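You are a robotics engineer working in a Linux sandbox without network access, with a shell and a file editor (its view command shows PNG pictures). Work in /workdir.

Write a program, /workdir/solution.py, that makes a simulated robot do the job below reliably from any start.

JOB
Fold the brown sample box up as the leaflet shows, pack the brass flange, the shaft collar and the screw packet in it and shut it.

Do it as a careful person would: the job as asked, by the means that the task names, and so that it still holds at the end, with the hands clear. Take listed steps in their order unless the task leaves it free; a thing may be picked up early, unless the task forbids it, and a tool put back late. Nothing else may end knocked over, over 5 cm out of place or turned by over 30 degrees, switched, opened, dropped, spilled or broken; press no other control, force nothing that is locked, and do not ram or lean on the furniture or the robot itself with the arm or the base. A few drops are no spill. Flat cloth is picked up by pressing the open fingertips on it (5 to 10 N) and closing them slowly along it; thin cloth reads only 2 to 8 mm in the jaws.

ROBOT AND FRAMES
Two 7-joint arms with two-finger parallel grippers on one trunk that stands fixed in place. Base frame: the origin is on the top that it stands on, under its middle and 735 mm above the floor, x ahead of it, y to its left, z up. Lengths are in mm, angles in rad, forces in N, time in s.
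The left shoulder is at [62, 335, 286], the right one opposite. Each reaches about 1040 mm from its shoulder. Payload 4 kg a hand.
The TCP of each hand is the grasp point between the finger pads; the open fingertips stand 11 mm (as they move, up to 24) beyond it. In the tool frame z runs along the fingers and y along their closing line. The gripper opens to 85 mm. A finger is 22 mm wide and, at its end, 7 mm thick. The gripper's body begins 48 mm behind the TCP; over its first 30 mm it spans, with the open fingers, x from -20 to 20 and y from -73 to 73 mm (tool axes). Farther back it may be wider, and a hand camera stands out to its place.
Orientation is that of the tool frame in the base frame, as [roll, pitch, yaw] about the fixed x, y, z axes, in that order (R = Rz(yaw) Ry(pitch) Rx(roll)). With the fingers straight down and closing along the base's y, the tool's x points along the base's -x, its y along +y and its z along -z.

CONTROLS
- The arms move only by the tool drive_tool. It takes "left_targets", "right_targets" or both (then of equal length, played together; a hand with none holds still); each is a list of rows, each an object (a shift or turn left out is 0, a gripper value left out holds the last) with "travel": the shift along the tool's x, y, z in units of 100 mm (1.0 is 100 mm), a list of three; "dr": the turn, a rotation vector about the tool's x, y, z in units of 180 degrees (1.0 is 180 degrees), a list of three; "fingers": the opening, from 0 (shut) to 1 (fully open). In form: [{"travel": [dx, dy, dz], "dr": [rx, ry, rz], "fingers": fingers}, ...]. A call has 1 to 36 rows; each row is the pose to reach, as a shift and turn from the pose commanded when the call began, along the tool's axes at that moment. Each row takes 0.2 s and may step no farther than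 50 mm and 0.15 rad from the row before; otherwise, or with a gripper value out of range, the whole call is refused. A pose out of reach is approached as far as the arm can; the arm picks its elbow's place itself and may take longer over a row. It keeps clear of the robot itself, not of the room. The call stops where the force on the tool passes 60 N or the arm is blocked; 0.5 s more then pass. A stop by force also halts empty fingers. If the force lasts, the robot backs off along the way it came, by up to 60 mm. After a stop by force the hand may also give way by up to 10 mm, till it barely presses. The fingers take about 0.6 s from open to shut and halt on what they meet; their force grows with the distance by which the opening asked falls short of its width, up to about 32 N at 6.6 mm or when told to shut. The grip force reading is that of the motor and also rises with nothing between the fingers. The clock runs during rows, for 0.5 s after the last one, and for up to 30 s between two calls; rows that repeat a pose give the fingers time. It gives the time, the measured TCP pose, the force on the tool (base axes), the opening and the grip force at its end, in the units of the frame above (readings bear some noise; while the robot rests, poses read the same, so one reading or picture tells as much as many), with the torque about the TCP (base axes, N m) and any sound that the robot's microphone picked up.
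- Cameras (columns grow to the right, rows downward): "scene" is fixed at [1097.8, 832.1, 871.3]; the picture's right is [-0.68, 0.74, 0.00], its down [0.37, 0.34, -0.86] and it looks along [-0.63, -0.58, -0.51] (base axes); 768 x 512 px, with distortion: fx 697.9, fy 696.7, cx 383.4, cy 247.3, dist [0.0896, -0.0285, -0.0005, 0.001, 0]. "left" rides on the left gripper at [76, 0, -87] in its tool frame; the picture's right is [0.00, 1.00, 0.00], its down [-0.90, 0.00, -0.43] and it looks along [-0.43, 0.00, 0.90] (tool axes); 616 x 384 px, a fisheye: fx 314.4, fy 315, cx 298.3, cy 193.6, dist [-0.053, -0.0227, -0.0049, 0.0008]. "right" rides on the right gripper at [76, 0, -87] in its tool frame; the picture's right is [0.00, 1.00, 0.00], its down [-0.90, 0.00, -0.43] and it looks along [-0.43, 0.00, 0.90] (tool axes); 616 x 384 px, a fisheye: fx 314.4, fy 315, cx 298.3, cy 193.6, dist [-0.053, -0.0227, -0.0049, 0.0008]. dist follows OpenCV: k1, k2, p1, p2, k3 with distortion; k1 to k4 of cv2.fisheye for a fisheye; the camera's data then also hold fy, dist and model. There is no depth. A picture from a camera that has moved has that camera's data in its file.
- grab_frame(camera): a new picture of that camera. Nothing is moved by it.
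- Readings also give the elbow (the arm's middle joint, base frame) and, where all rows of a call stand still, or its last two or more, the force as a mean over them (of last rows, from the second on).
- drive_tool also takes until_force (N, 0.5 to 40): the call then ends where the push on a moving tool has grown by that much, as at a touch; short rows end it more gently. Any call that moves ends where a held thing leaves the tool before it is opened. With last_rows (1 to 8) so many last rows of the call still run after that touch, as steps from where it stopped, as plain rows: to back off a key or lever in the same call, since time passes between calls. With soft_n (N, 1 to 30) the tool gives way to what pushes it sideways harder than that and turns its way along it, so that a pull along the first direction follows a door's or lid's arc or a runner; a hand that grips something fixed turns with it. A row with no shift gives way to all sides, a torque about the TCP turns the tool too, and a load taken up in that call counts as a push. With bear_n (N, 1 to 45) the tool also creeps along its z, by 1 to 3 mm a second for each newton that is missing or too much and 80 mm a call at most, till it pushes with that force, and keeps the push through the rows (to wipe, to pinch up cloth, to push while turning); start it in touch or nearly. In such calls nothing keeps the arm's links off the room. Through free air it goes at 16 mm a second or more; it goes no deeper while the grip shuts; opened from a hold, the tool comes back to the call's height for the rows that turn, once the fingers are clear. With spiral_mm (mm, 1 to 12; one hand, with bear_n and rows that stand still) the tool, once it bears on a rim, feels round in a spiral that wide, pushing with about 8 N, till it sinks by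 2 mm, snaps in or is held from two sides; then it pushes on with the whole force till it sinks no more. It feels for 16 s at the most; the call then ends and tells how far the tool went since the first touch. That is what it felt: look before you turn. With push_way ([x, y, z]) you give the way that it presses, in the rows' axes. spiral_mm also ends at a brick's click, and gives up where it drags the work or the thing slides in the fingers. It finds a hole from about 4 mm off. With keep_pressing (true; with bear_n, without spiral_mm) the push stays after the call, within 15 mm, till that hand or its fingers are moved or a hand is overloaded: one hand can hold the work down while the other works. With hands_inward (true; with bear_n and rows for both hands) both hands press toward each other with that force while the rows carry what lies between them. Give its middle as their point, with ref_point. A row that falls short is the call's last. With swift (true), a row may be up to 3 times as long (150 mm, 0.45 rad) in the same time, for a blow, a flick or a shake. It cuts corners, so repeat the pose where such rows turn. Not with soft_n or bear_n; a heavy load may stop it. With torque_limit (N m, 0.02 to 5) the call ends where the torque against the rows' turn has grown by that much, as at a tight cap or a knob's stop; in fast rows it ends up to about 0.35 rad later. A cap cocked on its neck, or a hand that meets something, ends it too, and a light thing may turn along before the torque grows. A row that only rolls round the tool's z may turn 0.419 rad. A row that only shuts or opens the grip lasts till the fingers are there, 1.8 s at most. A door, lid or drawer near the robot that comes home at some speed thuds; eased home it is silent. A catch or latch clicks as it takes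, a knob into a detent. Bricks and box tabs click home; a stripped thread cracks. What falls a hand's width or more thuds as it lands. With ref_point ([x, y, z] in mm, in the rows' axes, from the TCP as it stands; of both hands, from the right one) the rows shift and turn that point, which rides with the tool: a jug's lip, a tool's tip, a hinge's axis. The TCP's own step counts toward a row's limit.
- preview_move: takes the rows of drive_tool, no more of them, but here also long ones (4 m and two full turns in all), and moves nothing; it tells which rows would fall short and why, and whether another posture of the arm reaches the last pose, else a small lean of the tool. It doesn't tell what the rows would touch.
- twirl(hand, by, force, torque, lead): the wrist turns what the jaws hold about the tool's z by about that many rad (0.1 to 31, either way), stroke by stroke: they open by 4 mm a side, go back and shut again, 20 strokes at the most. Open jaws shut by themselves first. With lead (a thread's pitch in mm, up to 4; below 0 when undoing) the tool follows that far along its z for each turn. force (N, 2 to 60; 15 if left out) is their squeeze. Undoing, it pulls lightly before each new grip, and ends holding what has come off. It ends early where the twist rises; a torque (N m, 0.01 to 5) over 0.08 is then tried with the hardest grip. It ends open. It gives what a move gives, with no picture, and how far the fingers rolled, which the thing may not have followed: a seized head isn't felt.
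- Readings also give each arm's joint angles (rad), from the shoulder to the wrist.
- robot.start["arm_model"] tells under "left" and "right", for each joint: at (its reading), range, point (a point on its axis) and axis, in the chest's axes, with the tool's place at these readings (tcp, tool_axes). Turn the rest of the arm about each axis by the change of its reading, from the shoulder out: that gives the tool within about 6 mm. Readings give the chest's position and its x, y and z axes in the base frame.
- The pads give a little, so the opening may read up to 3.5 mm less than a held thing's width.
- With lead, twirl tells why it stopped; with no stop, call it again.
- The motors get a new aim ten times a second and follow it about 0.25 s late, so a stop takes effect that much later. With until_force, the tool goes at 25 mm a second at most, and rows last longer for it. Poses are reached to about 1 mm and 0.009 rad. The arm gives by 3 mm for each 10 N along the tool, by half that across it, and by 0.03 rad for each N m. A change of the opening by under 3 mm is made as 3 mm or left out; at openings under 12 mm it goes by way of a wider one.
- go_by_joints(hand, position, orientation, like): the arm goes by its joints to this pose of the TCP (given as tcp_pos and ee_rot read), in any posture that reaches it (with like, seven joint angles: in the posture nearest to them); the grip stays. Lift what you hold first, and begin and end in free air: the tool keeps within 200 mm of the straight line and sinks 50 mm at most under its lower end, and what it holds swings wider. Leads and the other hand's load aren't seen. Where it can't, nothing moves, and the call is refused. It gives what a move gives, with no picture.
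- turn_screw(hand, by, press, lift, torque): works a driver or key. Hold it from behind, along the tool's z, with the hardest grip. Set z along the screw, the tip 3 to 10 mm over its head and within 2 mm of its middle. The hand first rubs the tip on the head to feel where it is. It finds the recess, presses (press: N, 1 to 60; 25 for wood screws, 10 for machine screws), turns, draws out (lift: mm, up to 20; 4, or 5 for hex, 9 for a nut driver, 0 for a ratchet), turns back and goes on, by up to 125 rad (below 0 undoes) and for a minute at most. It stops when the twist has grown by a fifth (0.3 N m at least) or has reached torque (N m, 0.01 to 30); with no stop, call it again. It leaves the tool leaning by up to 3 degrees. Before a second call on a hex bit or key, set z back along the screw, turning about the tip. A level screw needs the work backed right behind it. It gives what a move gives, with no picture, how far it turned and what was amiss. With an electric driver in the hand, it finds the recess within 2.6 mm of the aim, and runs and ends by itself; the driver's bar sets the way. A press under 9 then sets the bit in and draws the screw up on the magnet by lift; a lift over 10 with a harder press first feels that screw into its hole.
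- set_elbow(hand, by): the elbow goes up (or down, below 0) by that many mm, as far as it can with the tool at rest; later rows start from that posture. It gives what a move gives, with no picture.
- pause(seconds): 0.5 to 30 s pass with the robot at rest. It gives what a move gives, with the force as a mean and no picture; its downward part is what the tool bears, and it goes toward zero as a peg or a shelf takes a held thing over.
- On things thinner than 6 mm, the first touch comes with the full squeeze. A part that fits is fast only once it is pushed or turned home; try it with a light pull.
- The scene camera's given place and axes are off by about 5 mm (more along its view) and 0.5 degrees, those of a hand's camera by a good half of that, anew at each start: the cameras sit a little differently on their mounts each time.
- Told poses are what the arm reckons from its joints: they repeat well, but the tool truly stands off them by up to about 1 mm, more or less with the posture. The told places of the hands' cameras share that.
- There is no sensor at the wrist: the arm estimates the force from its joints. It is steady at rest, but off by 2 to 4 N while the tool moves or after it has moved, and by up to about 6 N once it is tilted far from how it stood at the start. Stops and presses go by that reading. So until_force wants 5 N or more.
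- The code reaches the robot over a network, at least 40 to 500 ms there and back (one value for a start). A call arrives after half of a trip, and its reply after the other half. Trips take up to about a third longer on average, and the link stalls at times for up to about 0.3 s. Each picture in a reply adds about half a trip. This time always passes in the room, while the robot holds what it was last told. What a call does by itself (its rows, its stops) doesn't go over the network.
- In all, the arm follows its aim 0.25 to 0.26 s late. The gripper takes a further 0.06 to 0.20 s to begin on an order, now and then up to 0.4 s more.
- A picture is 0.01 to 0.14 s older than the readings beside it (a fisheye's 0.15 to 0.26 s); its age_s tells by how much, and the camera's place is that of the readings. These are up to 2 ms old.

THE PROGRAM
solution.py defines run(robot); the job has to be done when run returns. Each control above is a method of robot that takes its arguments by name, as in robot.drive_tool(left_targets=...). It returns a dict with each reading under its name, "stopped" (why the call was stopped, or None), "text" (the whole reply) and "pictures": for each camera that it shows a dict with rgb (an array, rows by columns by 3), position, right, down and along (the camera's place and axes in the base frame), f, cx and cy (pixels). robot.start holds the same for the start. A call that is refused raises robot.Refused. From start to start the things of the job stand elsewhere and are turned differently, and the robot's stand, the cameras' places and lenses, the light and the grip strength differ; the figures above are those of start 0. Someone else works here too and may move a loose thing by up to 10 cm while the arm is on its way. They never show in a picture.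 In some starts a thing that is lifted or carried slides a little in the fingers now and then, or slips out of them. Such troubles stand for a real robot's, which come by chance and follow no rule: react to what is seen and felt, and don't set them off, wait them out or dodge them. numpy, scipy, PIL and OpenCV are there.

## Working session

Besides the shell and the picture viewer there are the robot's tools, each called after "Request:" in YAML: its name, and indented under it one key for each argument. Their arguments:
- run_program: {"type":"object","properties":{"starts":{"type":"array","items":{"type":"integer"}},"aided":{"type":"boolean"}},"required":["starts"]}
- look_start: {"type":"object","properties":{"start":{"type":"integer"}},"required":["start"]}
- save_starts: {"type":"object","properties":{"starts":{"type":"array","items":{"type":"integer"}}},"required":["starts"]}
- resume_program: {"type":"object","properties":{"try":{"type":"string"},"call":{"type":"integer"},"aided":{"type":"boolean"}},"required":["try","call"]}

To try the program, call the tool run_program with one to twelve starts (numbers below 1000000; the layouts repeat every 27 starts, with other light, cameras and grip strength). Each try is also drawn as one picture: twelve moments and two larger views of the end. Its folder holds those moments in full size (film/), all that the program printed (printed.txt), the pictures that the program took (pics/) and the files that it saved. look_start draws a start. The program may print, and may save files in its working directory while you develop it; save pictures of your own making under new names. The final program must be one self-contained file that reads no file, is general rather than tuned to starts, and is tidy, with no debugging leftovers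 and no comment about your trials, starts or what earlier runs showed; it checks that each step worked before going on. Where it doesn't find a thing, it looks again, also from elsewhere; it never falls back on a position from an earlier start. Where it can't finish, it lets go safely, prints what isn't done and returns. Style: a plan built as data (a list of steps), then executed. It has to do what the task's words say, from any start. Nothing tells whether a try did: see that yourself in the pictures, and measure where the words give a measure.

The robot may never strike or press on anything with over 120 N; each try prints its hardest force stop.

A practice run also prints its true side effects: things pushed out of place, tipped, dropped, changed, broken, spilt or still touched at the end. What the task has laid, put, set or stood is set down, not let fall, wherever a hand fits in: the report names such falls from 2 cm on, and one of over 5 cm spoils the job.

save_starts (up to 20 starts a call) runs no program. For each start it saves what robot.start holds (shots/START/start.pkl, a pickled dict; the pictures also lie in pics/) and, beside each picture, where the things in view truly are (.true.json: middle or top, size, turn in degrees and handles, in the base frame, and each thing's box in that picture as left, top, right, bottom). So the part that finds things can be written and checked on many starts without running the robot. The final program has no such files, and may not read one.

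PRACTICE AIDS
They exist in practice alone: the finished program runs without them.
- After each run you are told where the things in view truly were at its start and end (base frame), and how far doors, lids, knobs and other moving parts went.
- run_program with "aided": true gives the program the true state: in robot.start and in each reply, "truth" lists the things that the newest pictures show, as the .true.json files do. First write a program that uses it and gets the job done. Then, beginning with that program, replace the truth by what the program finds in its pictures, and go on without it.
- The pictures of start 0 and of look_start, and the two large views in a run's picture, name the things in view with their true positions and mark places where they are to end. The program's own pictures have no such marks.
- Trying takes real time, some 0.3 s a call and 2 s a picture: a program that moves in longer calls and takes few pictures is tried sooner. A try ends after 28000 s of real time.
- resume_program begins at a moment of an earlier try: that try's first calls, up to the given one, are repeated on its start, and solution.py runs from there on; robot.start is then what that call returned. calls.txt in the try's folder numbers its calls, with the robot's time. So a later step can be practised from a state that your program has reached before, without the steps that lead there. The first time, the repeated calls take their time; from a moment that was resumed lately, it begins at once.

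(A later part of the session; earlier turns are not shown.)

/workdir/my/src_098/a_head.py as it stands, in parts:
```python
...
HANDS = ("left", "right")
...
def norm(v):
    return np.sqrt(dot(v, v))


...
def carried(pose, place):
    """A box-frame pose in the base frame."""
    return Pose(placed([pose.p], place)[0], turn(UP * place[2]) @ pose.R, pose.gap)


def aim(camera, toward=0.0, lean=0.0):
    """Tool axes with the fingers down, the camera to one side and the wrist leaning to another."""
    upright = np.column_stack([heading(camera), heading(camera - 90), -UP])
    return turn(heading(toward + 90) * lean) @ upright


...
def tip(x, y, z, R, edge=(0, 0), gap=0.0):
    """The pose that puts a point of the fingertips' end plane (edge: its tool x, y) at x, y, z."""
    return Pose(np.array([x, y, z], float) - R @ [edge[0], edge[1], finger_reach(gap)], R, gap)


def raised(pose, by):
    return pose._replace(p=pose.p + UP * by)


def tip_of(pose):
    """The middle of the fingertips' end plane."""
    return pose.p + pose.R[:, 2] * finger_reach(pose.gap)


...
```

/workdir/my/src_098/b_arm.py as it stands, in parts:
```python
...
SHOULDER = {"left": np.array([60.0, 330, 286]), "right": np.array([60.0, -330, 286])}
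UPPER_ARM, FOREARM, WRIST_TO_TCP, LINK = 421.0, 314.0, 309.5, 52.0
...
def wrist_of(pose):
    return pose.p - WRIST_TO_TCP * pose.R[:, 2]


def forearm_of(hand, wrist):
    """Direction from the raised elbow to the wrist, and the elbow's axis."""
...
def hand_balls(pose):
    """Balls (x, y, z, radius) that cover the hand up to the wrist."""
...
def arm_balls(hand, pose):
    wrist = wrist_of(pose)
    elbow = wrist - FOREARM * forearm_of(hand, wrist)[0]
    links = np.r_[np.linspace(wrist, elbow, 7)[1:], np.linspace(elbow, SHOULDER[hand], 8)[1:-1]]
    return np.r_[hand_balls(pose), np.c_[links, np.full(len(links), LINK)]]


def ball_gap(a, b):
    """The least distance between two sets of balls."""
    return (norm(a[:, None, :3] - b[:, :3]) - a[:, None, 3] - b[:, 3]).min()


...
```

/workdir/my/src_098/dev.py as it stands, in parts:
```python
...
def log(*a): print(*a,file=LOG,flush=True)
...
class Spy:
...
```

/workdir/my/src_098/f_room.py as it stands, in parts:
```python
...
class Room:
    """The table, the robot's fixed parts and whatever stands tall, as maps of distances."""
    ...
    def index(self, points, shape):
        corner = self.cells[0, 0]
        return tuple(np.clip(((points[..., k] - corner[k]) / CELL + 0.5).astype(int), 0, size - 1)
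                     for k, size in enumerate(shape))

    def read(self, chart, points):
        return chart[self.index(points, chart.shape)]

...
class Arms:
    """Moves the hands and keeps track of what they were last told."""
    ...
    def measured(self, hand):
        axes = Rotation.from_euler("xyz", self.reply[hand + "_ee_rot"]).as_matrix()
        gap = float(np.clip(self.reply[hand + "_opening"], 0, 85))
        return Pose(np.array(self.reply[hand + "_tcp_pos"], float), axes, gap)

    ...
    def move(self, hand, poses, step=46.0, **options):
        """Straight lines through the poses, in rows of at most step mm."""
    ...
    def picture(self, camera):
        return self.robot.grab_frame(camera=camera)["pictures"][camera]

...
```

```bash
cd /workdir; cat src/d_folds.py
```

```text
# --------------------------------------------------------------------------------- the folds

# role: "hold" or "work"; press: N that the hand keeps bearing down with; dwell: s of rest after it;
# seeks_slots: left out once both tabs have clicked home
Stroke = namedtuple("Stroke", "role poses step press dwell seeks_slots", defaults=(46.0, 0, 0, False))
# ways: alternative lists of strokes; angles: what creases rest at afterwards; least: what will do;
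# tabs: how many must be heard to click home
Fold = namedtuple("Fold", "name ways angles least tabs", defaults=(0,))
# how far a holding fingertip must stay from the wall that its hand leans over, by the camera's side
WALL_ROOM = {90: 64, -90: 64, 180: 42}


def swung(hinge, out, angle, radius, off):
    """The point of a panel at this angle that lies radius from the crease and off its middle."""
    along, up = radius * cos(angle) - off * sin(angle), radius * sin(angle) + off * cos(angle)
    return np.array([*hinge, CARD / 2]) + along * heading(out) + up * UP


def poses_of(way, role):
    return [pose for stroke in way if stroke.role == role for pose in stroke.poses]


def flipped(way):
    return [stroke._replace(poses=[mirrored(pose) for pose in stroke.poses]) for stroke in way]


def usable(ways):
    """Those ways in which the working hand stays off the holding one."""
    def apart(way):
        holder = next(hand_balls(stroke.poses[-1]) for stroke in way if stroke.press)
        return all(ball_gap(holder, hand_balls(pose)) > 0 for pose in poses_of(way, "work"))

    return [way for way in ways if apart(way)]


def corner_drop(R):
    """How far the lowest corner of the shut fingertips lies under their middle."""
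    return 11 * abs(R[2, 0]) + 7 * abs(R[2, 1])


def held(x, y, z, R, work, edge=(0, 0), force=30):
    """The working strokes, with the other hand pressing the box down at x, y, z meanwhile."""
    near = tip(x, y, z + 5 + corner_drop(R), R, edge)
    return [Stroke("hold", [raised(near, by) for by in (88, 50, 22, 8, 2, 0)], press=force), *work,
            Stroke("hold", [raised(near, 10), raised(near, 88)])]


def landing(at, hover=100):
    """Down to the table, ever more slowly; at(z) gives the pose."""
    return Stroke("work", [at(z) for z in (hover, 40, 12, 4, 1.5, -0.7)])


def crease_ways(hinge, out, length, peak, dwell, across, aside):
    """Catch a flat panel by its edge, roll it up and over to peak, so that it rests upright.

    A first small lift leaves the edge off the table, so that the second catch has a better hold.
    The holding hand keeps off a wall that stands across mm from the crease; where it turns its
    broad side to that, it stands aside of the working one. Both hands may lean along the crease.
    """
    radius, ways = length - 6.5, []
    for tilt, camera in product((0, 13, -13), (90, -90, 180)):
        lean = turn(heading(out) * tilt)
        R = lean @ aim(out)

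        def at(angle, radius, off):
            return tip(*swung(hinge, out, angle, radius, off) + UP * 7 * abs(sin(tilt)), R, (-11, 0))

        down = landing(lambda z: at(0, length + 8, z - CARD / 2))
        push = Stroke("work", [at(0, radius, -2.2)], step=3)
        arc = [at(a, radius - np.interp(a, (0, 12, 24, 48), (1, 3, 3, 0)), -2) for a in range(6, 91, 6)]
        work = [down, push, Stroke("work", [*arc[:6], at(15, length + 8, -2), *down.poses[-3:]]),
                push, Stroke("work", arc),
                Stroke("work", [at(a, radius - 2, -1.5) for a in np.linspace(103, peak, 6)], dwell=dwell),
                Stroke("work", [at(a, radius - 2, -1.5) for a in np.linspace(peak - 12, 62, 7)]
                       + [at(0, radius, 65), at(0, radius, 100)])]
        spot = np.array([*hinge, CARD]) - (across - WALL_ROOM[camera]) * heading(out)
        spot += aside * sin(camera) * heading(out + 90)
        ways.append(held(*spot, lean @ aim(out + camera, out + 180, 17), work, force=38))
    return usable(ways)


def ear_ways(end):
    """Sweep an ear of the right side inward, then squeeze it against that side; end: its y sign."""
    ways = []
    for camera, holder_camera, tilt in product((-90, 90), (180, 90, -90), (0, 13, -13)):
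        R = aim(camera)

        def at(x, y, z, gap):
            return tip(x + gap / 2, end * y, z, R, gap=gap)

        def swept(angle):
            along, across = heading(angle + 90)[:2], heading(angle)[:2]
            corners = np.array([(0, 11), (0, -11), (-7, 11), (-7, -11), (-13, 8), (-13, -8)])
            depth = -corners @ across
            touch = np.average(corners, 0, np.exp(depth - depth.max()))
            x, y = ((76.5, 58.5) + (44 - max(0, angle - 60) / 10 - touch @ along) * along
                    + (CARD / 2 + depth.max()) * across)
            return at(x, y, np.interp(angle, (-10, 20), (5, 9)), 51 * np.clip((angle - 30) / 60, 0, 1))

        work = [Stroke("work", [at(140, 86, z, 0) for z in (100, 60, 30, 12, 6)] + [swept(-40), swept(-25)]),
                Stroke("work", [swept(angle) for angle in (-15, -10, -5, 0, 5, 10, 15, *range(20, 131, 10))]),
                Stroke("work", [at(66, 34.5, 10, 12)] * 4),
                Stroke("work", [at(58, 34.5, 10, 20)] * 2 + [at(55, 34.5, z, 20) for z in (30, 45, 60, 100)])]
        holder = turn(heading(0) * tilt) @ aim(holder_camera, 180, 17)
        ways.append(held(WALL_ROOM[holder_camera] - 76.5, 0, CARD, holder, work, force=15))
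    return usable(ways)


def front_held(work, cameras):
    """Ways to do this work at the front, with the other hand pressing on the floor."""
    return usable([held(WALL_ROOM[camera] - 76.5, 26, CARD, aim(camera, 170, 18), work) for camera in cameras])


def front_wall_ways():
    """Roll the inner wall up by its edge, pinch it and draw the front wall upright by it."""
    def edge(angle, radius, off=-2.2):
        return tip(*swung((42, -110), -90, angle, radius, off), aim(-90), (-11, 0))

    def pinch(y, z, gap):
        return tip(35, y + gap / 2, z, aim(0), gap=gap)

    def drawn(angle, gap=0):
        return pinch(-61 - 45 * cos(angle) - gap / 2, 24.5 + 45 * sin(angle), gap)

    work = [landing(lambda z: edge(0, 57, z - CARD / 2)),
            Stroke("work", [edge(0, 47)], step=3),
            Stroke("work", [edge(a, max(43, 47 - a / 5)) for a in range(7, 71, 7)]),
            Stroke("work", [edge(70, 66), edge(0, 50, 80), pinch(-166, 75, 60), pinch(-166, 20, 60),
                            pinch(-166, 8, 60)]),
            Stroke("work", [pinch(-150, 14, 55), pinch(-138, 22, 48), pinch(-124, 30, 36),
                            pinch(-110, 34, 22)] + [pinch(-107, 34, 0)] * 3),
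            Stroke("work", [drawn(a) for a in (20, 30, 40, 50, 60, 70, 80, 90, 93)], dwell=20),
            Stroke("work", [drawn(a) for a in (90, 80, 70, 60)] + [drawn(60, 20)] * 3
                   + [pinch(-100, 125, 30)])]
    ways = front_held(work, (90, -90, 180))
    return ways + [flipped(way) for way in ways]


def inner_wall_ways():
    """Push the inner wall over and down and close the fingers on both walls.

    The other hand then presses on top, while the fingers work the tabs to and fro over their slots.
    """
    def at(y, z, gap, lean=0):
        """y, z: the inner fingertip."""
        return tip(50, y, z, aim(0, -90, lean), (0, -gap / 2), gap)

    def pinch(gap, z=9):
        return [at(gap / 2 - 58.5, z, gap)] * 3

    over = [[(-125, 125, 0, 25)] + [(y, 64, 0, 25) for y in (-120, -100, -82, -64, -47)],
            [(-47, 64, gap, 25) for gap in (14, 28, 42, 48)],
            [(-45, 60, 45, 28), (-39, 55, 37, 30), (-32, 51, 32, 25)],
            [(-31, 46, 32, 22), (-32, 40, 29.5, 14)],
            [(-34, 33, 27, 6), (-36, 26, 26, 0), (-36, 18, 26, 0), (-36, 10, 26, 0)],
            [(-42, 10.5, 20, 0), (-48, 12, 14, 0), (-53, 13, 9, 0)]]
    work = [Stroke("work", [at(*row) for row in part]) for part in over] + [Stroke("work", pinch(0, 13))]
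    feeling = [Stroke("work", poses, seeks_slots=True)
               for poses in (pinch(13) * 2, [at(y, 9, 16) for y in np.linspace(-50, -57, 14)],
                             *map(pinch, (0, 13) * 7))]
    ways = []
    for way in front_held(work, (90, -90)):
        R = turn(heading(90) * -6) @ way[0].poses[0].R
        top = [tip(-48, -58, z, R) for z in (90, 62, 56, 53)]
        ways.append([*way, Stroke("hold", top, press=42), *feeling,
                     Stroke("work", [*pinch(26), *pinch(26, 100)]), Stroke("hold", [raised(top[0], 10)])])
    return ways + [flipped(way) for way in ways]


def on_front_wall(y, z, lean=8):
    return tip(-32, y, z, turn(heading(90) * -10) @ aim(-90, -90, lean), (-11, 0))


def tray_held(work):
    """The way to do this work at the lid, with the other hand pressing on top of the front wall."""
    return held(-32, -56, 48, on_front_wall(0, 0, 15).R, work, (-11, 0))


def lid_crease_ways():
    """Hook the lid under its flap and swing it upright; the stiffer back wall stays down."""
    def edge(angle, radius, off=-2):
        return tip(*swung((10, 106.5), 90, angle, radius, off), aim(-90, 90, np.clip(angle, 0, 8)), (11, 0))

    way = tray_held([landing(lambda z: edge(0, np.interp(z, (0, 12), (121, 135)), z - CARD / 2)),
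                     Stroke("work", [edge(0, 114), edge(1.5, 111.5)]
                            + [edge(a, 111) for a in (4, 8, 14, *range(20, 91, 10), 97)], dwell=10),
                     Stroke("work", [edge(a, 111.5) for a in (85, 70, 55, 45)] + [edge(33, 130), edge(50, 175)])])
    return [way, flipped(way)]


def lid_ways():
    """Push the back wall up and lower the lid, while the other hand tucks the flap in.

    The flap is left short of square, so that it springs against the front wall and holds the lid.
    """
    def behind(y, z):
        """Leaning so far aside that the camera passes the flap."""
        return tip(56, y, z, aim(-90, 0, 21), (11, 0))

    def on_top(y, z):
        return tip(30, y, z, aim(-90, 0, 15), (11, 0))

    def under_crease(angle):
        """Pressed against the lid's crease from just below; higher up, the lid would bend instead."""
        return behind(63 + 45 * cos(angle) - np.interp(angle, (25, 50), (6, 2)), max(1.8, 45 * sin(angle) - 3.5))

    raising = [Stroke("work", [behind(215, z) for z in (130, 70, 30, 8)]
                      + [behind(170, 8), behind(130, 6), behind(118, 3), behind(112, 1.8)]),
               Stroke("work", [under_crease(0)], step=3),
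               Stroke("work", [under_crease(a) for a in range(10, 91, 5)], dwell=10),
               Stroke("work", [behind(61, 51), behind(54, 56), behind(45, 61), behind(35, 66)], step=4)]
    shutting = [Stroke("hold", [on_front_wall(-58, 62, 15), on_front_wall(-100, 75), on_front_wall(-105, 100)]),
                Stroke("hold", [on_front_wall(-100, 64)]),
                Stroke("work", [on_top(20, 73), on_top(0, 82), on_top(0, 78)]),
                Stroke("hold", [on_front_wall(-80, 62), on_front_wall(-62, 55), on_front_wall(-48, 53)], step=7),
                Stroke("work", [on_top(-2, 72), on_top(-4, 64)]),
                Stroke("hold", [on_front_wall(-75, 58), on_front_wall(-85, 100)]),
                Stroke("work", [on_top(-8, 56), on_top(-10, 51), on_top(-10, 48.5)], dwell=20),
                Stroke("work", [on_top(-10, 54), on_top(-10, 64), on_top(-10, 170)], dwell=5)]
    way = tray_held(raising)[:-1] + shutting
    return [way, flipped(way)]


def both_sides(name, ways, angles, least):
    """A fold of the right side and its mirror image."""
    return [Fold(side + name, own, {side + part: angle for part, angle in angles.items()}, {side + name: least})
            for side, own in (("right ", ways), ("left ", [flipped(way) for way in ways]))]


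FOLDS = [
    *both_sides("side", crease_ways((76.5, 0), 0, 44.5, 161, 25, 153, 44),
                {"side": 92, "front ear": -28, "back ear": -28}, 87),
    *both_sides("front ear", ear_ways(-1), {"front ear": 89}, 70),
    *both_sides("back ear", ear_ways(1), {"back ear": 89}, 70),
    Fold("front wall", front_wall_ways(), {"front wall": 51, "wall top": 15, "inner wall": 12},
         {"front wall": 35}),
    Fold("inner wall", inner_wall_ways(), {"front wall": 90, "wall top": 92, "inner wall": 88},
         {"front wall": 84, "inner wall": 75}, tabs=2),
    *both_sides("lid wing", crease_ways((72.5, 172), 0, 36.5, 171, 1, 153, 40), {"lid wing": 94}, 86),
    Fold("lid flap", crease_ways((0, 219.5), 90, 37.5, 140, 0, 160, 0), {"lid flap": 69}, {"lid flap": 58}),
    Fold("lid's crease", lid_crease_ways(), {"lid": 48}, {"lid": 35}),
    Fold("lid", lid_ways(), {"back wall": 87, "lid": 93, "lid flap": 86}, {"back wall": 80, "lid": 84}),
]
TRAY_FOLDS = 8  # these make the open tray; the others shut it
```

```bash
cd /workdir; sed -n 176,187p runs/098_start159/calls.txt; cat src/x3.py; cat > src/x5.py <<'E'

def run(robot):
    A=Arms(Spy(robot),Room()); r=A.reply
    def say():
        r=A.reply
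        for h in HANDS:
            m=A.measured(h); log(h,tip_of(m),'wrist',wrist_of(m),'elbow',np.array(r[h+'_elbow']),'model',wrist_of(m)-FOREARM*forearm_of(h,wrist_of(m))[0],'F',np.array(r[h+'_wrist_force']),np.array(r[h+'_joint angles']).round(2).tolist())
        seg=[np.r_[np.linspace(wrist_of(A.measured(h)),r[h+'_elbow'],20),np.linspace(r[h+'_elbow'],SHOULDER[h],20)] for h in HANDS]
        log('   links',norm(seg[0][:,None]-seg[1]).min().round(),'balls',round(ball_gap(*[arm_balls(h,A.measured(h)) for h in HANDS])),'hands',round(ball_gap(*[hand_balls(A.measured(h)) for h in HANDS])))
    say(); A.picture('scene'); A.told['left']=A.told['left']._replace(gap=20); A.move('left',[A.told['left']]*2)
    for z in (20,15,15,10,10,10,10):
        try: A.move('left',[raised(A.told['left'],z)])
        except Trouble as e: log(e)
        say()
    A.picture('scene'); A.picture('left'); A.picture('right')
E
sh my/mk.sh "dev.py x5.py"
```

```text
176 426.9 s drive_tool
177 427.2 s grab_frame
178 427.5 s grab_frame
179 429.7 s drive_tool
180 431.6 s drive_tool
181 431.7 s grab_frame
182 433.9 s drive_tool
183 438.4 s drive_tool
184 439.8 s drive_tool
185 441.7 s drive_tool
186 442.7 s drive_tool
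187 444.2 s drive_tool


def run(robot):
    np.set_printoptions(precision=2,suppress=True,linewidth=200)
    j=Job(robot); A=j.arms; place=np.array([260.5,41.,19.])
    def show(tag):
        r=A.reply; print(tag,in_box_frame(tip_of(A.measured('left')),place).round(),'L',r['left_wrist_force'],'R',r['right_wrist_force'],in_box_frame(tip_of(A.measured('right')),place).round(1),r['right_joint angles'][2::2],r['stopped'] and r['stopped'][:40])
    show('start'); R=aim(-90)
    for x,z in [(58,10),(58,10)]+[(55,z) for z in range(30,101,6)]:
        try: A.move('left',[carried(tip(x+10,34.5,z,R,gap=20),place)])
        except Trouble: show('stop'); robot.grab_frame(camera='scene'); break
        show(z)
```

Request:
resume_program:
  try: "098_start159"
  call: 184

```text
start 159: the program ran to its end; ended at 450 s after 12 calls; force stops 0; side effects: sample box is still touched; picture: runs/099_start159/film.png
truly, at the start (base frame, mm): brown sample box middle [193.0, 45.0, 2.0], turned 78.0 degrees; brass flange middle [331.0, -126.0, 9.0], turned -163.0 degrees; brown sample box inside top [191.0, 46.0, 3.0], turned 78.0 degrees; shaft collar middle [108.0, -179.0, 9.0], turned -173.0 degrees; screw packet middle [186.0, 287.0, 9.0], turned -5.0 degrees; brown sample box left front ear middle [257.0, -69.0, 2.0], turned to -0.0 degrees (shut 90.0, open 0.0); brown sample box inner wall middle [325.0, 17.0, 2.0], turned to 0.0 degrees (shut 90.0, open 0.0); brown sample box right front ear middle [298.0, 124.0, 2.0], turned to -0.0 degrees (shut 90.0, open 0.0); brown sample box wall top middle [300.0, 23.0, 2.0], turned to -0.0 degrees (shut 90.0, open 0.0); brown sample box front wall middle [275.0, 28.0, 2.0], turned to -0.0 degrees (shut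 90.0, open 0.0); brown sample box left side middle [172.0, -52.0, 2.0], turned to -0.0 degrees (shut 90.0, open 0.0); brown sample box right side middle [213.0, 142.0, 2.0], turned to -0.0 degrees (shut 90.0, open 0.0)
truly, at the end (base frame, mm): brown sample box middle [262.0, 41.0, 2.0], turned 19.0 degrees; brass flange middle [327.0, -200.0, 9.0], turned 150.0 degrees; brown sample box inside top [262.0, 43.0, 3.0], turned 19.0 degrees; shaft collar middle [108.0, -179.0, 9.0], turned -173.0 degrees; screw packet middle [330.0, 338.0, 9.0], turned -90.0 degrees; brown sample box left side middle [190.0, 17.0, 24.0], turned to 89.7 degrees (shut 90.0, open 0.0); brown sample box left front ear middle [236.0, -30.0, 24.0], turned to 87.5 degrees (shut 90.0, open 0.0); brown sample box left back ear middle [155.0, 92.0, 24.0], turned to -21.2 degrees (shut 90.0, open 0.0); brown sample box back wall middle [235.0, 121.0, 2.0], turned to 0.1 degrees (shut 90.0, open 0.0); brown sample box front wall middle [289.0, -38.0, 2.0], turned to 0.0 degrees (shut 90.0, open 0.0); brown sample box right back ear middle [294.0, 112.0, 26.0], turned to 92.8 degrees (shut 90.0, open 0.0); brown sample box right side middle [336.0, 67.0, 24.0], turned to 85.6 degrees (shut 90.0, open 0.0); brown sample box right front ear middle [328.0, 1.0, 26.0], turned to 87.5 degrees (shut 90.0, open 0.0); brown sample box wall top middle [297.0, -63.0, 2.0], turned to 0.0 degrees (shut 90.0, open 0.0); brown sample box inner wall middle [306.0, -87.0, 2.0], turned to -0.0 degrees (shut 90.0, open 0.0); brown sample box lid middle [210.0, 196.0, 2.0], turned to -0.1 degrees (shut 90.0, open 0.0)
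truly, parts that move: brown sample box left front ear turns from 90 (shut) to 0 (open) degrees: -0 at the start, -41.5 to 165.6 on the way, 87.5 at the end; brown sample box inner wall turns from 90 (shut) to 0 (open) degrees: 0 at the start, 0 to 0 on the way, -0 at the end; brown sample box right front ear turns from 90 (shut) to 0 (open) degrees: -0 at the start, -52.6 to 164.6 on the way, 87.5 at the end; brown sample box wall top turns from 90 (shut) to 0 (open) degrees: -0 at the start, -0 to -0 on the way, 0 at the end; brown sample box front wall turns from 90 (shut) to 0 (open) degrees: -0 at the start, -0 to 0.2 on the way, 0 at the end; brown sample box left side turns from 90 (shut) to 0 (open) degrees: -0 at the start, -0 to 149.7 on the way, 89.7 at the end; brown sample box right side turns from 90 (shut) to 0 (open) degrees: -0 at the start, -0 to 152.6 on the way, 85.6 at the end; brown sample box right back ear turns from 90 (shut) to 0 (open) degrees: 0 at the start, -52.5 to 163.6 on the way, 92.8 at the end
```

```bash
cd /workdir; cut -c1-230 runs/099_start159/log.txt; ls runs/099_start159/pics
```

```text
left [318.8  99.1   9.4] wrist [318.2  97.2 342.7] elbow [246.  187.  634.9] model [234.2 172.9 635.6] F [ 1.1  1.9 -1.3] [0.68, 0.59, -0.07, 2.18, 0.13, 0.38, 0.39]
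right [228.9  30.9   5.3] wrist [135.9  -1.9 323.9] elbow [110.2 -87.  626. ] model [116.2 -87.3 625.4] F [ 1. -3. 15.] [1.39, 0.63, 0.07, 2.22, 1.05, 0.25, 1.12]
   links 208.0 balls 39 hands 39
left [318.2  98.8  29.8] wrist [320.4  98.2 362.7] elbow [232.  200.  646.8] model [221.4 186.3 647.3] F [-2.1 -1.7 -0.7] [0.67, 0.54, -0.07, 2.17, 0.07, 0.44, 0.45]
right [228.7  30.8   5.3] wrist [136.4  -1.7 324.1] elbow [110.2 -87.  626. ] model [116.4 -87.5 625.5] F [ 0.8 -3.  15.1] [1.39, 0.63, 0.06, 2.22, 1.05, 0.24, 1.12]
   links 213.0 balls 32 hands 32
left [318.2  97.9  44.7] wrist [320.4  97.3 377.6] elbow [222. 209. 655.] model [210.9 195.1 655.1] F [-1.7 -1.7  0.1] [0.67, 0.5, -0.08, 2.15, 0.07, 0.5, 0.45]
right [228.7  30.8   5.3] wrist [136.4  -1.7 324.1] elbow [110.2 -87.  626. ] model [116.4 -87.5 625.5] F [ 0.7 -2.9 15.1] [1.39, 0.63, 0.06, 2.22, 1.05, 0.25, 1.12]
   links 216.0 balls 26 hands 26
left [318.   98.6  60. ] wrist [320.2  98.  392.9] elbow [212.1 219.1 662.1] model [200.3 204.9 662.7] F [-0.6 -1.8  1. ] [0.66, 0.46, -0.08, 2.14, 0.06, 0.55, 0.45]
right [228.7  30.8   5.3] wrist [136.4  -1.7 324.1] elbow [110.2 -87.  626. ] model [116.4 -87.5 625.5] F [ 0.7 -3.  15.2] [1.39, 0.63, 0.07, 2.22, 1.05, 0.25, 1.12]
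   links 219.0 balls 24 hands 24
left [318.   98.5  69.9] wrist [320.2  97.9 402.8] elbow [204.8 225.  667.1] model [193.6 210.8 667. ] F [-2.3 -2.4  2.4] [0.66, 0.44, -0.09, 2.13, 0.06, 0.58, 0.46]
right [228.7  30.9   5.3] wrist [136.4  -1.6 324.1] elbow [110.2 -87.  626. ] model [116.4 -87.4 625.4] F [ 0.7 -3.  15.1] [1.39, 0.63, 0.07, 2.22, 1.05, 0.24, 1.12]
   links 221.0 balls 24 hands 24
left [318.3  98.5  79.9] wrist [320.5  97.9 412.8] elbow [198. 231. 671.] model [187.2 216.7 671. ] F [-0.9 -2.7  1.9] [0.65, 0.42, -0.09, 2.12, 0.06, 0.61, 0.46]
right [228.7  30.9   5.3] wrist [136.4  -1.6 324.1] elbow [110.2 -87.  626. ] model [116.4 -87.4 625.4] F [ 0.7 -2.9 15.1] [1.39, 0.63, 0.07, 2.22, 1.05, 0.24, 1.12]
   links 223.0 balls 26 hands 26
left [318.1  98.9  90.4] wrist [320.3  98.3 423.3] elbow [191.9 237.  675.1] model [180.2 223.  675.1] F [-0.2 -2.4  0.7] [0.65, 0.39, -0.1, 2.11, 0.06, 0.65, 0.46]
right [228.7  30.9   5.3] wrist [136.4  -1.6 324.1] elbow [110.2 -87.  626. ] model [116.4 -87.4 625.4] F [ 0.8 -3.  15.2] [1.39, 0.63, 0.07, 2.22, 1.05, 0.24, 1.12]
   links 226.0 balls 29 hands 29
  mine sync 9 left [-0.3 -0.7  0.7] 0.5
left [318.3  98.3 100.5] wrist [320.5  97.7 433.4] elbow [185.  242.1 678. ] model [173.9 228.4 678.4] F [-0.9 -1.9  1.3] [0.65, 0.37, -0.1, 2.09, 0.05, 0.68, 0.46]
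right [228.7  30.9   5.3] wrist [136.4  -1.6 324.1] elbow [110.2 -87.  626. ] model [116.4 -87.4 625.4] F [ 0.6 -2.9 15.2] [1.39, 0.63, 0.07, 2.22, 1.05, 0.24, 1.12]
   links 228.0 balls 33 hands 33
218_scene.json
218_scene.png
227_scene.json
227_scene.png
228_left.json
228_left.png
229_right.json
229_right.png
```

```bash
cd /workdir; python - <<'E'
s=open('/workdir/src/x5.py').read()
i=s.index("    say(); A.picture")
open('/workdir/src/x5.py','w').write(s[:i]+'''    say(); place=np.array([261.4,42.2,19.]); R=aim(-90)
    def at(x,z): return carried(tip(x+10,34.5,z,R,gap=20),place)
    try: A.move('left',[at(58,10)]*2+[at(55,z) for z in (30,45,60,100)])
    except Trouble as e: log(e)
    log(A.reply['text']); say(); A.picture('scene')
''')
E
sh my/mk.sh "dev.py x5.py"
```

```text
(no output)
```

Request:
resume_program:
  try: "098_start159"
  call: 184

```text
start 159: the program ran to its end; ended at 444 s after 2 calls; force stops 0; side effects: sample box is still touched; picture: runs/100_start159/film.png
truly, at the start (base frame, mm): brown sample box middle [193.0, 45.0, 2.0], turned 78.0 degrees; brass flange middle [331.0, -126.0, 9.0], turned -163.0 degrees; brown sample box inside top [191.0, 46.0, 3.0], turned 78.0 degrees; shaft collar middle [108.0, -179.0, 9.0], turned -173.0 degrees; screw packet middle [186.0, 287.0, 9.0], turned -5.0 degrees; brown sample box left front ear middle [257.0, -69.0, 2.0], turned to -0.0 degrees (shut 90.0, open 0.0); brown sample box inner wall middle [325.0, 17.0, 2.0], turned to 0.0 degrees (shut 90.0, open 0.0); brown sample box right front ear middle [298.0, 124.0, 2.0], turned to -0.0 degrees (shut 90.0, open 0.0); brown sample box wall top middle [300.0, 23.0, 2.0], turned to -0.0 degrees (shut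 90.0, open 0.0); brown sample box front wall middle [275.0, 28.0, 2.0], turned to -0.0 degrees (shut 90.0, open 0.0); brown sample box left side middle [172.0, -52.0, 2.0], turned to -0.0 degrees (shut 90.0, open 0.0); brown sample box right side middle [213.0, 142.0, 2.0], turned to -0.0 degrees (shut 90.0, open 0.0)
truly, at the end (base frame, mm): brown sample box middle [261.0, 42.0, 2.0], turned 19.0 degrees; brass flange middle [327.0, -200.0, 9.0], turned 150.0 degrees; brown sample box inside top [261.0, 43.0, 3.0], turned 19.0 degrees; shaft collar middle [108.0, -179.0, 9.0], turned -173.0 degrees; screw packet middle [330.0, 338.0, 9.0], turned -90.0 degrees; brown sample box left side middle [189.0, 17.0, 24.0], turned to 89.5 degrees (shut 90.0, open 0.0); brown sample box left front ear middle [235.0, -30.0, 24.0], turned to 87.5 degrees (shut 90.0, open 0.0); brown sample box left back ear middle [153.0, 91.0, 24.0], turned to -21.2 degrees (shut 90.0, open 0.0); brown sample box back wall middle [234.0, 121.0, 2.0], turned to 0.2 degrees (shut 90.0, open 0.0); brown sample box front wall middle [289.0, -38.0, 2.0], turned to 1.0 degrees (shut 90.0, open 0.0); brown sample box right back ear middle [290.0, 112.0, 23.0], turned to 91.6 degrees (shut 90.0, open 0.0); brown sample box right side middle [333.0, 66.0, 24.0], turned to 91.9 degrees (shut 90.0, open 0.0); brown sample box right front ear middle [325.0, 1.0, 23.0], turned to 87.5 degrees (shut 90.0, open 0.0); brown sample box wall top middle [297.0, -62.0, 2.0], turned to 0.0 degrees (shut 90.0, open 0.0); brown sample box inner wall middle [306.0, -87.0, 3.0], turned to -0.0 degrees (shut 90.0, open 0.0); brown sample box lid middle [208.0, 196.0, 2.0], turned to -0.2 degrees (shut 90.0, open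 0.0)
truly, parts that move: brown sample box left front ear turns from 90 (shut) to 0 (open) degrees: -0 at the start, -0 to 87.5 on the way, 87.5 at the end; brown sample box inner wall turns from 90 (shut) to 0 (open) degrees: 0 at the start, 0 to 0 on the way, -0 at the end; brown sample box right front ear turns from 90 (shut) to 0 (open) degrees: -0 at the start, -0 to 87.5 on the way, 87.5 at the end; brown sample box wall top turns from 90 (shut) to 0 (open) degrees: -0 at the start, -0 to -0 on the way, 0 at the end; brown sample box front wall turns from 90 (shut) to 0 (open) degrees: -0 at the start, -0 to 1 on the way, 1 at the end; brown sample box left side turns from 90 (shut) to 0 (open) degrees: -0 at the start, -0 to 89.7 on the way, 89.5 at the end; brown sample box right side turns from 90 (shut) to 0 (open) degrees: -0 at the start, -0 to 91.9 on the way, 91.9 at the end; brown sample box right back ear turns from 90 (shut) to 0 (open) degrees: 163.6 at the start, 91.6 to 163.6 on the way, 91.6 at the end
```

```bash
cd /workdir; cut -c1-400 runs/100_start159/log.txt
```

```text
left [318.8  99.1   9.4] wrist [318.2  97.2 342.7] elbow [246.  187.  634.9] model [234.2 172.9 635.6] F [ 1.1  1.9 -1.3] [0.68, 0.59, -0.07, 2.18, 0.13, 0.38, 0.39]
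right [228.9  30.9   5.3] wrist [135.9  -1.9 323.9] elbow [110.2 -87.  626. ] model [116.2 -87.3 625.4] F [ 1. -3. 15.] [1.39, 0.63, 0.07, 2.22, 1.05, 0.25, 1.12]
   links 208.0 balls 39 hands 39
t: 443.9
left_tcp_pos: [311.4, 95.7, 124.0]
left_ee_rot: [3.136, -0.002, -1.237]
left_wrist_force: [-0.7, -1.6, -0.4]
left_ft_torque: [0.16, -0.09, -0.13]
left_opening: 21.2
left_gripper_force: 0.0
left_joint angles: [0.663, 0.365, -0.099, 2.107, 0.047, 0.674, 0.443]
left_elbow: [180.9, 242.1, 679.0]
right_tcp_pos: [221.3, 28.4, 28.4]
right_ee_rot: [3.142, 0.297, -2.806]
right_wrist_force: [-1.4, -4.9, 13.7]
right_still pressing with: 15
right_ft_torque: [0.21, 0.34, 0.08]
right_opening: 0.0
right_gripper_force: 28.6
right_joint angles: [1.386, 0.63, 0.061, 2.225, 1.047, 0.248, 1.121]
right_elbow: [111.0, -87.0, 625.9]
left joints allow a turn about the tool's z of: [3.84, -4.363]
chest position: [0.1, -0.2, 285.8]
chest axes: [[1.0, 0.0, 0.0001], [0.0, 1.0, 0.0], [-0.0001, 0.0, 1.0]]
head pan, tilt: [0.524, 1.201]
left [311.3  95.6 100.6] wrist [312.8  96.9 433.5] elbow [180.9 242.1 679. ] model [169.6 228.9 679.7] F [-0.7 -1.6 -0.4] [0.66, 0.36, -0.1, 2.11, 0.05, 0.67, 0.44]
right [227.9  30.7   5.5] wrist [135.7  -1.3 324.3] elbow [111.  -87.  625.9] model [115.9 -87.6 625.6] F [-1.4 -4.9 13.7] [1.39, 0.63, 0.06, 2.22, 1.05, 0.25, 1.12]
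   links 221.0 balls 28 hands 28
```

```bash
cd /workdir; python - <<'E'
s=open('/workdir/src/x5.py').read()
i=s.index("    say(); place")
open('/workdir/src/x5.py','w').write(s[:i]+'''    place=np.array([261.4,42.2,19.]); R=aim(-90)
    def at(x,z): return carried(tip(x+10,34.5,z,R,gap=20),place)
    A.move('left',[at(58,10)]*2+[at(58,z) for z in (30,45,55)],step=8)
    for z in (55,65,80):
        for x in range(58,30,-3):
            try: A.move('left',[at(x,z)])
            except Trouble as e: log(e); break
            F=[np.array(A.reply[h+'_wrist_force']) for h in HANDS]; B=[hand_balls(A.measured(h)) for h in HANDS]
            G=norm(B[0][:,None,:3]-B[1][:,:3])-B[0][:,None,3]-B[1][:,3]
            log(z,x,*F,'gap %.0f'%G.min(),np.unravel_index(G.argmin(),G.shape))
            if norm(F[0])>9: A.picture('scene'); break
        A.move('left',[at(58,z)])
''')
E
sh my/mk.sh "dev.py x5.py"
```

```text
(no output)
```

Request:
resume_program:
  try: "098_start159"
  call: 184

```text
start 159: the program ran to its end; ended at 473 s after 34 calls; force stops 0; side effects: sample box is still touched; picture: runs/101_start159/film.png
truly, at the start (base frame, mm): brown sample box middle [193.0, 45.0, 2.0], turned 78.0 degrees; brass flange middle [331.0, -126.0, 9.0], turned -163.0 degrees; brown sample box inside top [191.0, 46.0, 3.0], turned 78.0 degrees; shaft collar middle [108.0, -179.0, 9.0], turned -173.0 degrees; screw packet middle [186.0, 287.0, 9.0], turned -5.0 degrees; brown sample box left front ear middle [257.0, -69.0, 2.0], turned to -0.0 degrees (shut 90.0, open 0.0); brown sample box inner wall middle [325.0, 17.0, 2.0], turned to 0.0 degrees (shut 90.0, open 0.0); brown sample box right front ear middle [298.0, 124.0, 2.0], turned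 to -0.0 degrees (shut 90.0, open 0.0); brown sample box wall top middle [300.0, 23.0, 2.0], turned to -0.0 degrees (shut 90.0, open 0.0); brown sample box front wall middle [275.0, 28.0, 2.0], turned to -0.0 degrees (shut 90.0, open 0.0); brown sample box left side middle [172.0, -52.0, 2.0], turned to -0.0 degrees (shut 90.0, open 0.0); brown sample box right side middle [213.0, 142.0, 2.0], turned to -0.0 degrees (shut 90.0, open 0.0)
truly, at the end (base frame, mm): brown sample box middle [262.0, 42.0, 2.0], turned 19.0 degrees; brass flange middle [327.0, -200.0, 9.0], turned 150.0 degrees; brown sample box inside top [261.0, 43.0, 3.0], turned 19.0 degrees; shaft collar middle [108.0, -179.0, 9.0], turned -173.0 degrees; screw packet middle [330.0, 338.0, 9.0], turned -90.0 degrees; brown sample box left side middle [189.0, 17.0, 24.0], turned to 89.6 degrees (shut 90.0, open 0.0); brown sample box left front ear middle [235.0, -30.0, 24.0], turned to 87.5 degrees (shut 90.0, open 0.0); brown sample box right back ear middle [291.0, 112.0, 23.0], turned to 92.3 degrees (shut 90.0, open 0.0); brown sample box right side middle [334.0, 66.0, 24.0], turned to 91.9 degrees (shut 90.0, open 0.0); brown sample box left back ear middle [154.0, 92.0, 24.0], turned to -21.2 degrees (shut 90.0, open 0.0); brown sample box back wall middle [235.0, 122.0, 2.0], turned to 0.1 degrees (shut 90.0, open 0.0); brown sample box front wall middle [289.0, -38.0, 2.0], turned to 0.0 degrees (shut 90.0, open 0.0); brown sample box right front ear middle [326.0, 1.0, 23.0], turned to 87.5 degrees (shut 90.0, open 0.0); brown sample box wall top middle [297.0, -62.0, 2.0], turned to 0.0 degrees (shut 90.0, open 0.0); brown sample box inner wall middle [306.0, -87.0, 2.0], turned to -0.0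 degrees (shut 90.0, open 0.0); brown sample box right lid wing middle [292.0, 227.0, 2.0], turned to 0.1 degrees (shut 90.0, open 0.0)
truly, parts that move: brown sample box left front ear turns from 90 (shut) to 0 (open) degrees: -0 at the start, -0 to 87.5 on the way, 87.5 at the end; brown sample box inner wall turns from 90 (shut) to 0 (open) degrees: 0 at the start, 0 to 0 on the way, -0 at the end; brown sample box right front ear turns from 90 (shut) to 0 (open) degrees: -0 at the start, -0 to 87.5 on the way, 87.5 at the end; brown sample box wall top turns from 90 (shut) to 0 (open) degrees: -0 at the start, -0 to -0 on the way, 0 at the end; brown sample box front wall turns from 90 (shut) to 0 (open) degrees: -0 at the start, -0 to -0 on the way, 0 at the end; brown sample box left side turns from 90 (shut) to 0 (open) degrees: -0 at the start, -0 to 89.7 on the way, 89.6 at the end; brown sample box right side turns from 90 (shut) to 0 (open) degrees: -0 at the start, -0 to 91.9 on the way, 91.9 at the end; brown sample box right back ear turns from 90 (shut) to 0 (open) degrees: 163.6 at the start, 92.3 to 163.6 on the way, 92.3 at the end
```

```bash
cd /workdir; sed 's/np.int64//g' runs/101_start159/log.txt | cut -c1-200
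```

```text
55 58 [-2.1 -2.   0.8] [-0.3 -2.6 15.5] gap 20 ((17), (6))
55 55 [-1.2 -2.1  0.9] [-0.3 -2.6 15.6] gap 18 ((17), (6))
55 52 [-2.  -2.6  1.7] [-0.3 -2.6 15.5] gap 15 ((17), (6))
55 49 [-1.4 -3.1  2.1] [-0.3 -2.4 15.6] gap 13 ((17), (6))
55 46 [-0.9 -2.8  1.8] [-0.3 -2.6 15.6] gap 11 ((17), (6))
55 43 [-1.1 -2.6  2.3] [-0.2 -2.6 15.5] gap 8 ((17), (6))
55 40 [-1.  -2.4  2.5] [-0.4 -2.3 15.5] gap 6 ((17), (6))
55 37 [-0.5 -2.2  3. ] [-0.1 -2.5 15.6] gap 3 ((17), (6))
55 34 [ 0.  -1.2  2.2] [-0.1 -2.3 15.4] gap 1 ((17), (6))
55 31 [ 0.  -0.8  1.7] [-0.2 -2.5 15.4] gap -1 ((17), (6))
65 58 [-0.3 -1.2  0.3] [-0.2 -2.4 15.5] gap 19 ((17), (6))
65 55 [-0.2 -1.2  0.2] [-0.3 -2.4 15.5] gap 18 ((17), (6))
65 52 [-0.9 -0.7 -0.5] [-0.1 -2.4 15.4] gap 15 ((17), (6))
65 49 [ 0.  -0.4  0.7] [-0.2 -2.5 15.5] gap 12 ((17), (6))
65 46 [ 0.2 -0.5  0.9] [-0.1 -2.3 15.6] gap 11 ((17), (6))
65 43 [-1.6 -0.5  0.9] [-0.1 -2.5 15.6] gap 7 ((17), (6))
65 40 [-1.1 -0.5  0.6] [ 0.  -2.5 15.4] gap 5 ((17), (6))
65 37 [-1.2 -1.1  1.5] [-0.1 -2.2 15.4] gap 3 ((17), (6))
65 34 [-1.1 -0.7  1.3] [-0.2 -2.2 15.4] gap 0 ((17), (6))
65 31 [-1.6 -0.8  1. ] [ 0.  -2.3 15.4] gap -1 ((17), (6))
80 58 [-0.9 -1.5  0.5] [ 0.  -2.2 15.3] gap 22 ((17), (6))
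80 55 [-1.4 -1.7  0.2] [ 0.  -2.2 15.6] gap 20 ((17), (6))
80 52 [-1.4 -1.9  1.2] [ 0.  -2.3 15.2] gap 17 ((17), (6))
80 49 [-1.  -1.4  1. ] [ 0.1 -2.2 15.4] gap 15 ((17), (6))
  mine sync 28 left [-0.1 -1.   0.4] 0.4
80 46 [-0.7 -1.6  1. ] [ 0.  -2.2 15.3] gap 12 ((17), (6))
80 43 [-0.3 -1.9  1.3] [ 0.1 -2.2 15.4] gap 10 ((17), (6))
80 40 [-0.6 -2.2  1. ] [ 0.  -2.1 15.2] gap 8 ((17), (6))
80 37 [-0.3 -2.   1.4] [ 0.1 -2.1 15.2] gap 6 ((17), (6))
80 34 [-0.5 -2.1  0.3] [ 0.  -2.1 15.2] gap 4 ((17), (6))
80 31 [-0.4 -1.2 -0.2] [ 0.1 -2.  15.3] gap 1 ((17), (6))
```

```bash
cd /workdir; cat runs/095_start138/printed.txt; ls my/*.png pics | head -40
```

```text
Trying to fold the inner wall: the left hand was stopped: stopped in row 4 (right hand): the force on the tool passed its limit at 60 N (the readings are from after the stop); the commanded pose is now the measured one.
The box is folded, packed and shut.
my/a.png
my/b.png
my/chk0.png
my/chk1.png
my/chk2.png
my/leaf1.png
my/m1.png
my/m2.png
my/m3.png

pics:
```

View /workdir/my/leaf1.png

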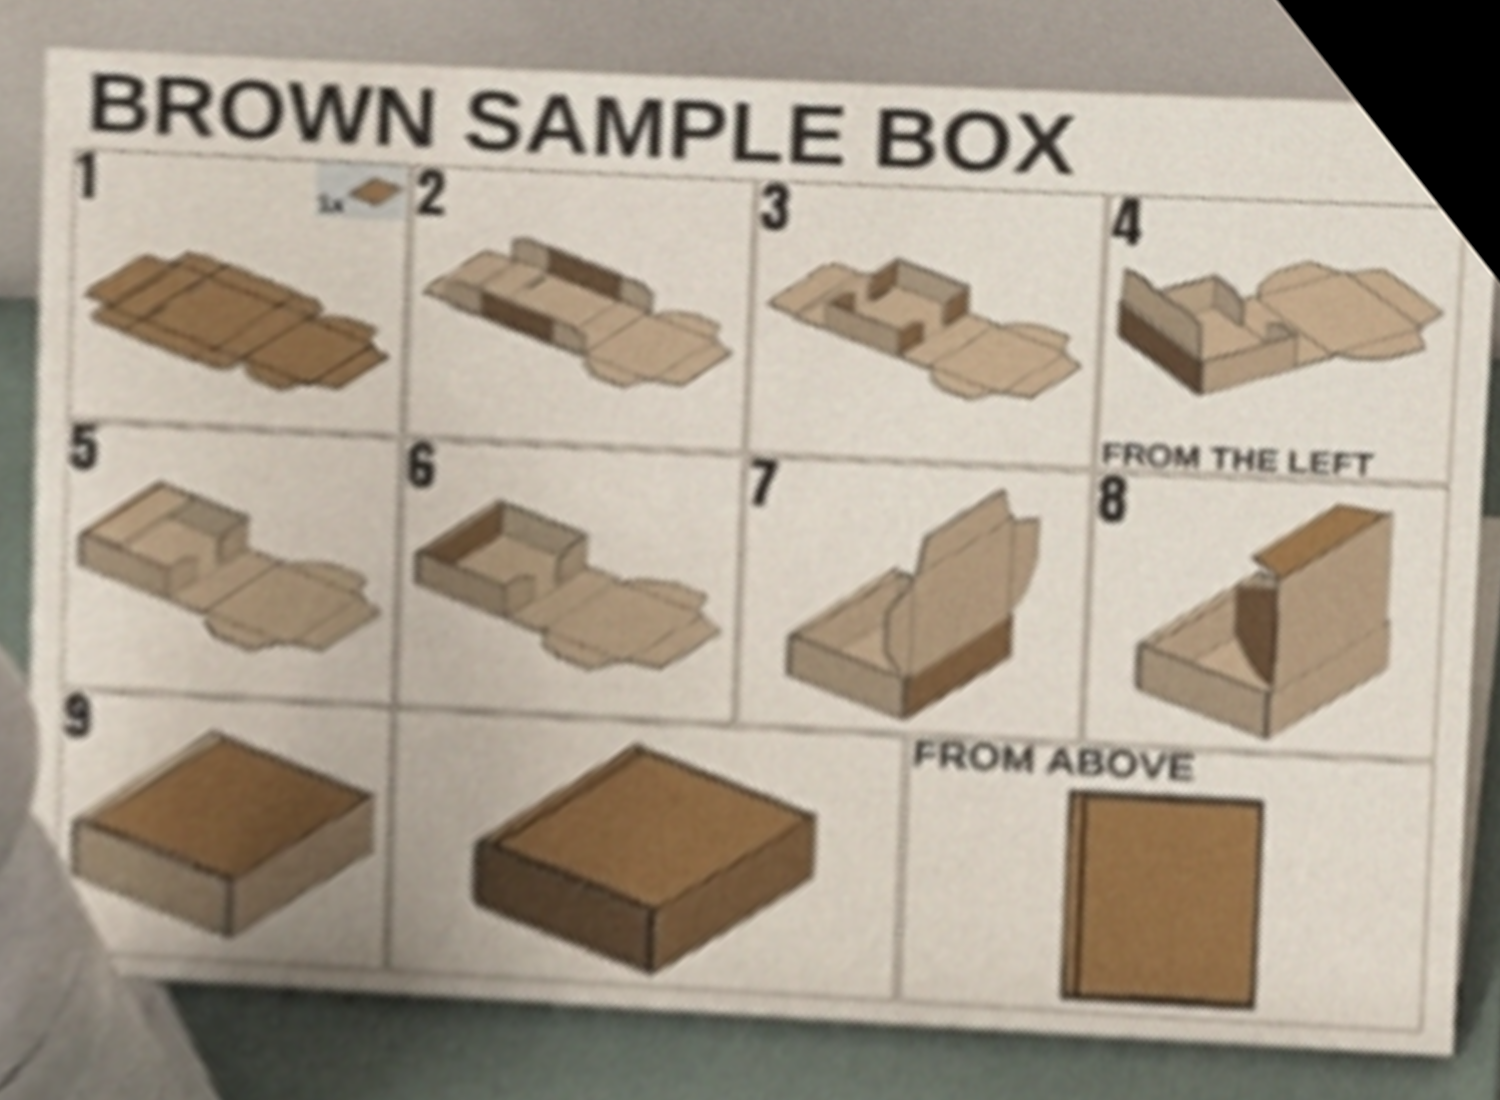

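```bash
cd /workdir
for d in runs/098_start1*; do echo $d $(grep -B3 "^pack the brass" $d/log.txt | grep loc | head -1 | cut -c1-45) $(grep -m1 "^pack the brass" $d/log.txt | cut -c22-32) "|" $(grep -B1 "^fold the right lid wing" $d/log.txt | head -1| cut -c1-45) "|" $(grep -A9 "^fold the lid flap" $d/log.txt | grep -m1 loc | cut -c1-45); done
```

```text
runs/098_start159 loc 261 v60 [263.6 40. 19.3] err moved [call 261 | loc 349 v88 [263.7 39.8 19.6] err moved | loc 396 v99 [263. 40.6 19.7] err moved
runs/098_start160 loc 249 v59 [218.7 -21. 169.9] err moved [call 249 | loc 316 v83 [218.9 -21.4 169.9] err moved | loc 364 v94 [218.4 -21.8 169.7] err moved
runs/098_start161 loc 239 v56 [260.3 64.1 20.1] err moved [call 239 | loc 310 v80 [261.6 64.9 20. ] err moved | loc 358 v91 [261.4 66.1 19.9] err moved
runs/098_start162 loc 287 v66 [219.3 19.2 10.6] err moved [call 287 | loc 372 v92 [219.4 19.5 10.6] err moved | loc 412 v103 [220.3 19.9 10.8] err moved
runs/098_start163 loc 246 v58 [258. -61.4 161.3] err moved [call 246 | loc 318 v82 [259.1 -61.1 161.3] err moved | loc 384 v97 [ 237.6 161.3 -179.8] err mov
runs/098_start164 loc 250 v61 [201.9 77.3 40.5] err moved [call 250 | loc 318 v85 [200.5 79.8 41. ] err moved | loc 408 v107 [140.5 98. -69.3] err moved
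runs/098_start165 loc 238 v56 [263.7 -41. 160.5] err moved [call 238 | loc 307 v80 [263.4 -40.6 160.6] err moved | loc 370 v95 [ 240. 159.1 -180.1] err mov
runs/098_start166 loc 234 v58 [258.5 58.6 19.8] err moved [call 234 | loc 329 v86 [258.1 59.1 20.2] err moved | loc 379 v97 [257.9 59.5 19.8] err moved
runs/098_start167 loc 269 v60 [262.9 -38.9 161.7] err moved [call 269 | loc 341 v84 [263.4 -37.4 161.7] err moved | loc 406 v99 [ 237. 161.9 -179.6] err mov
runs/098_start168 loc 231 v56 [261.2 42.9 19.2] err moved [call 231 | loc 316 v84 [260.5 42.5 19.3] err moved | loc 361 v95 [261. 43. 19.5] err moved
runs/098_start169 loc 265 v63 [218.9 19.7 11.3] err moved [call 265 | loc 352 v89 [217.5 20.2 11.7] err moved | loc 396 v100 [218.6 20.2 11.7] err moved
runs/098_start170 loc 234 v56 [261.4 -37.4 160.1] err moved [call 234 | loc 319 v81 [261.5 -37.2 160.2] err moved | loc 363 v92 [261.7 -38.5 159.7] err moved
```

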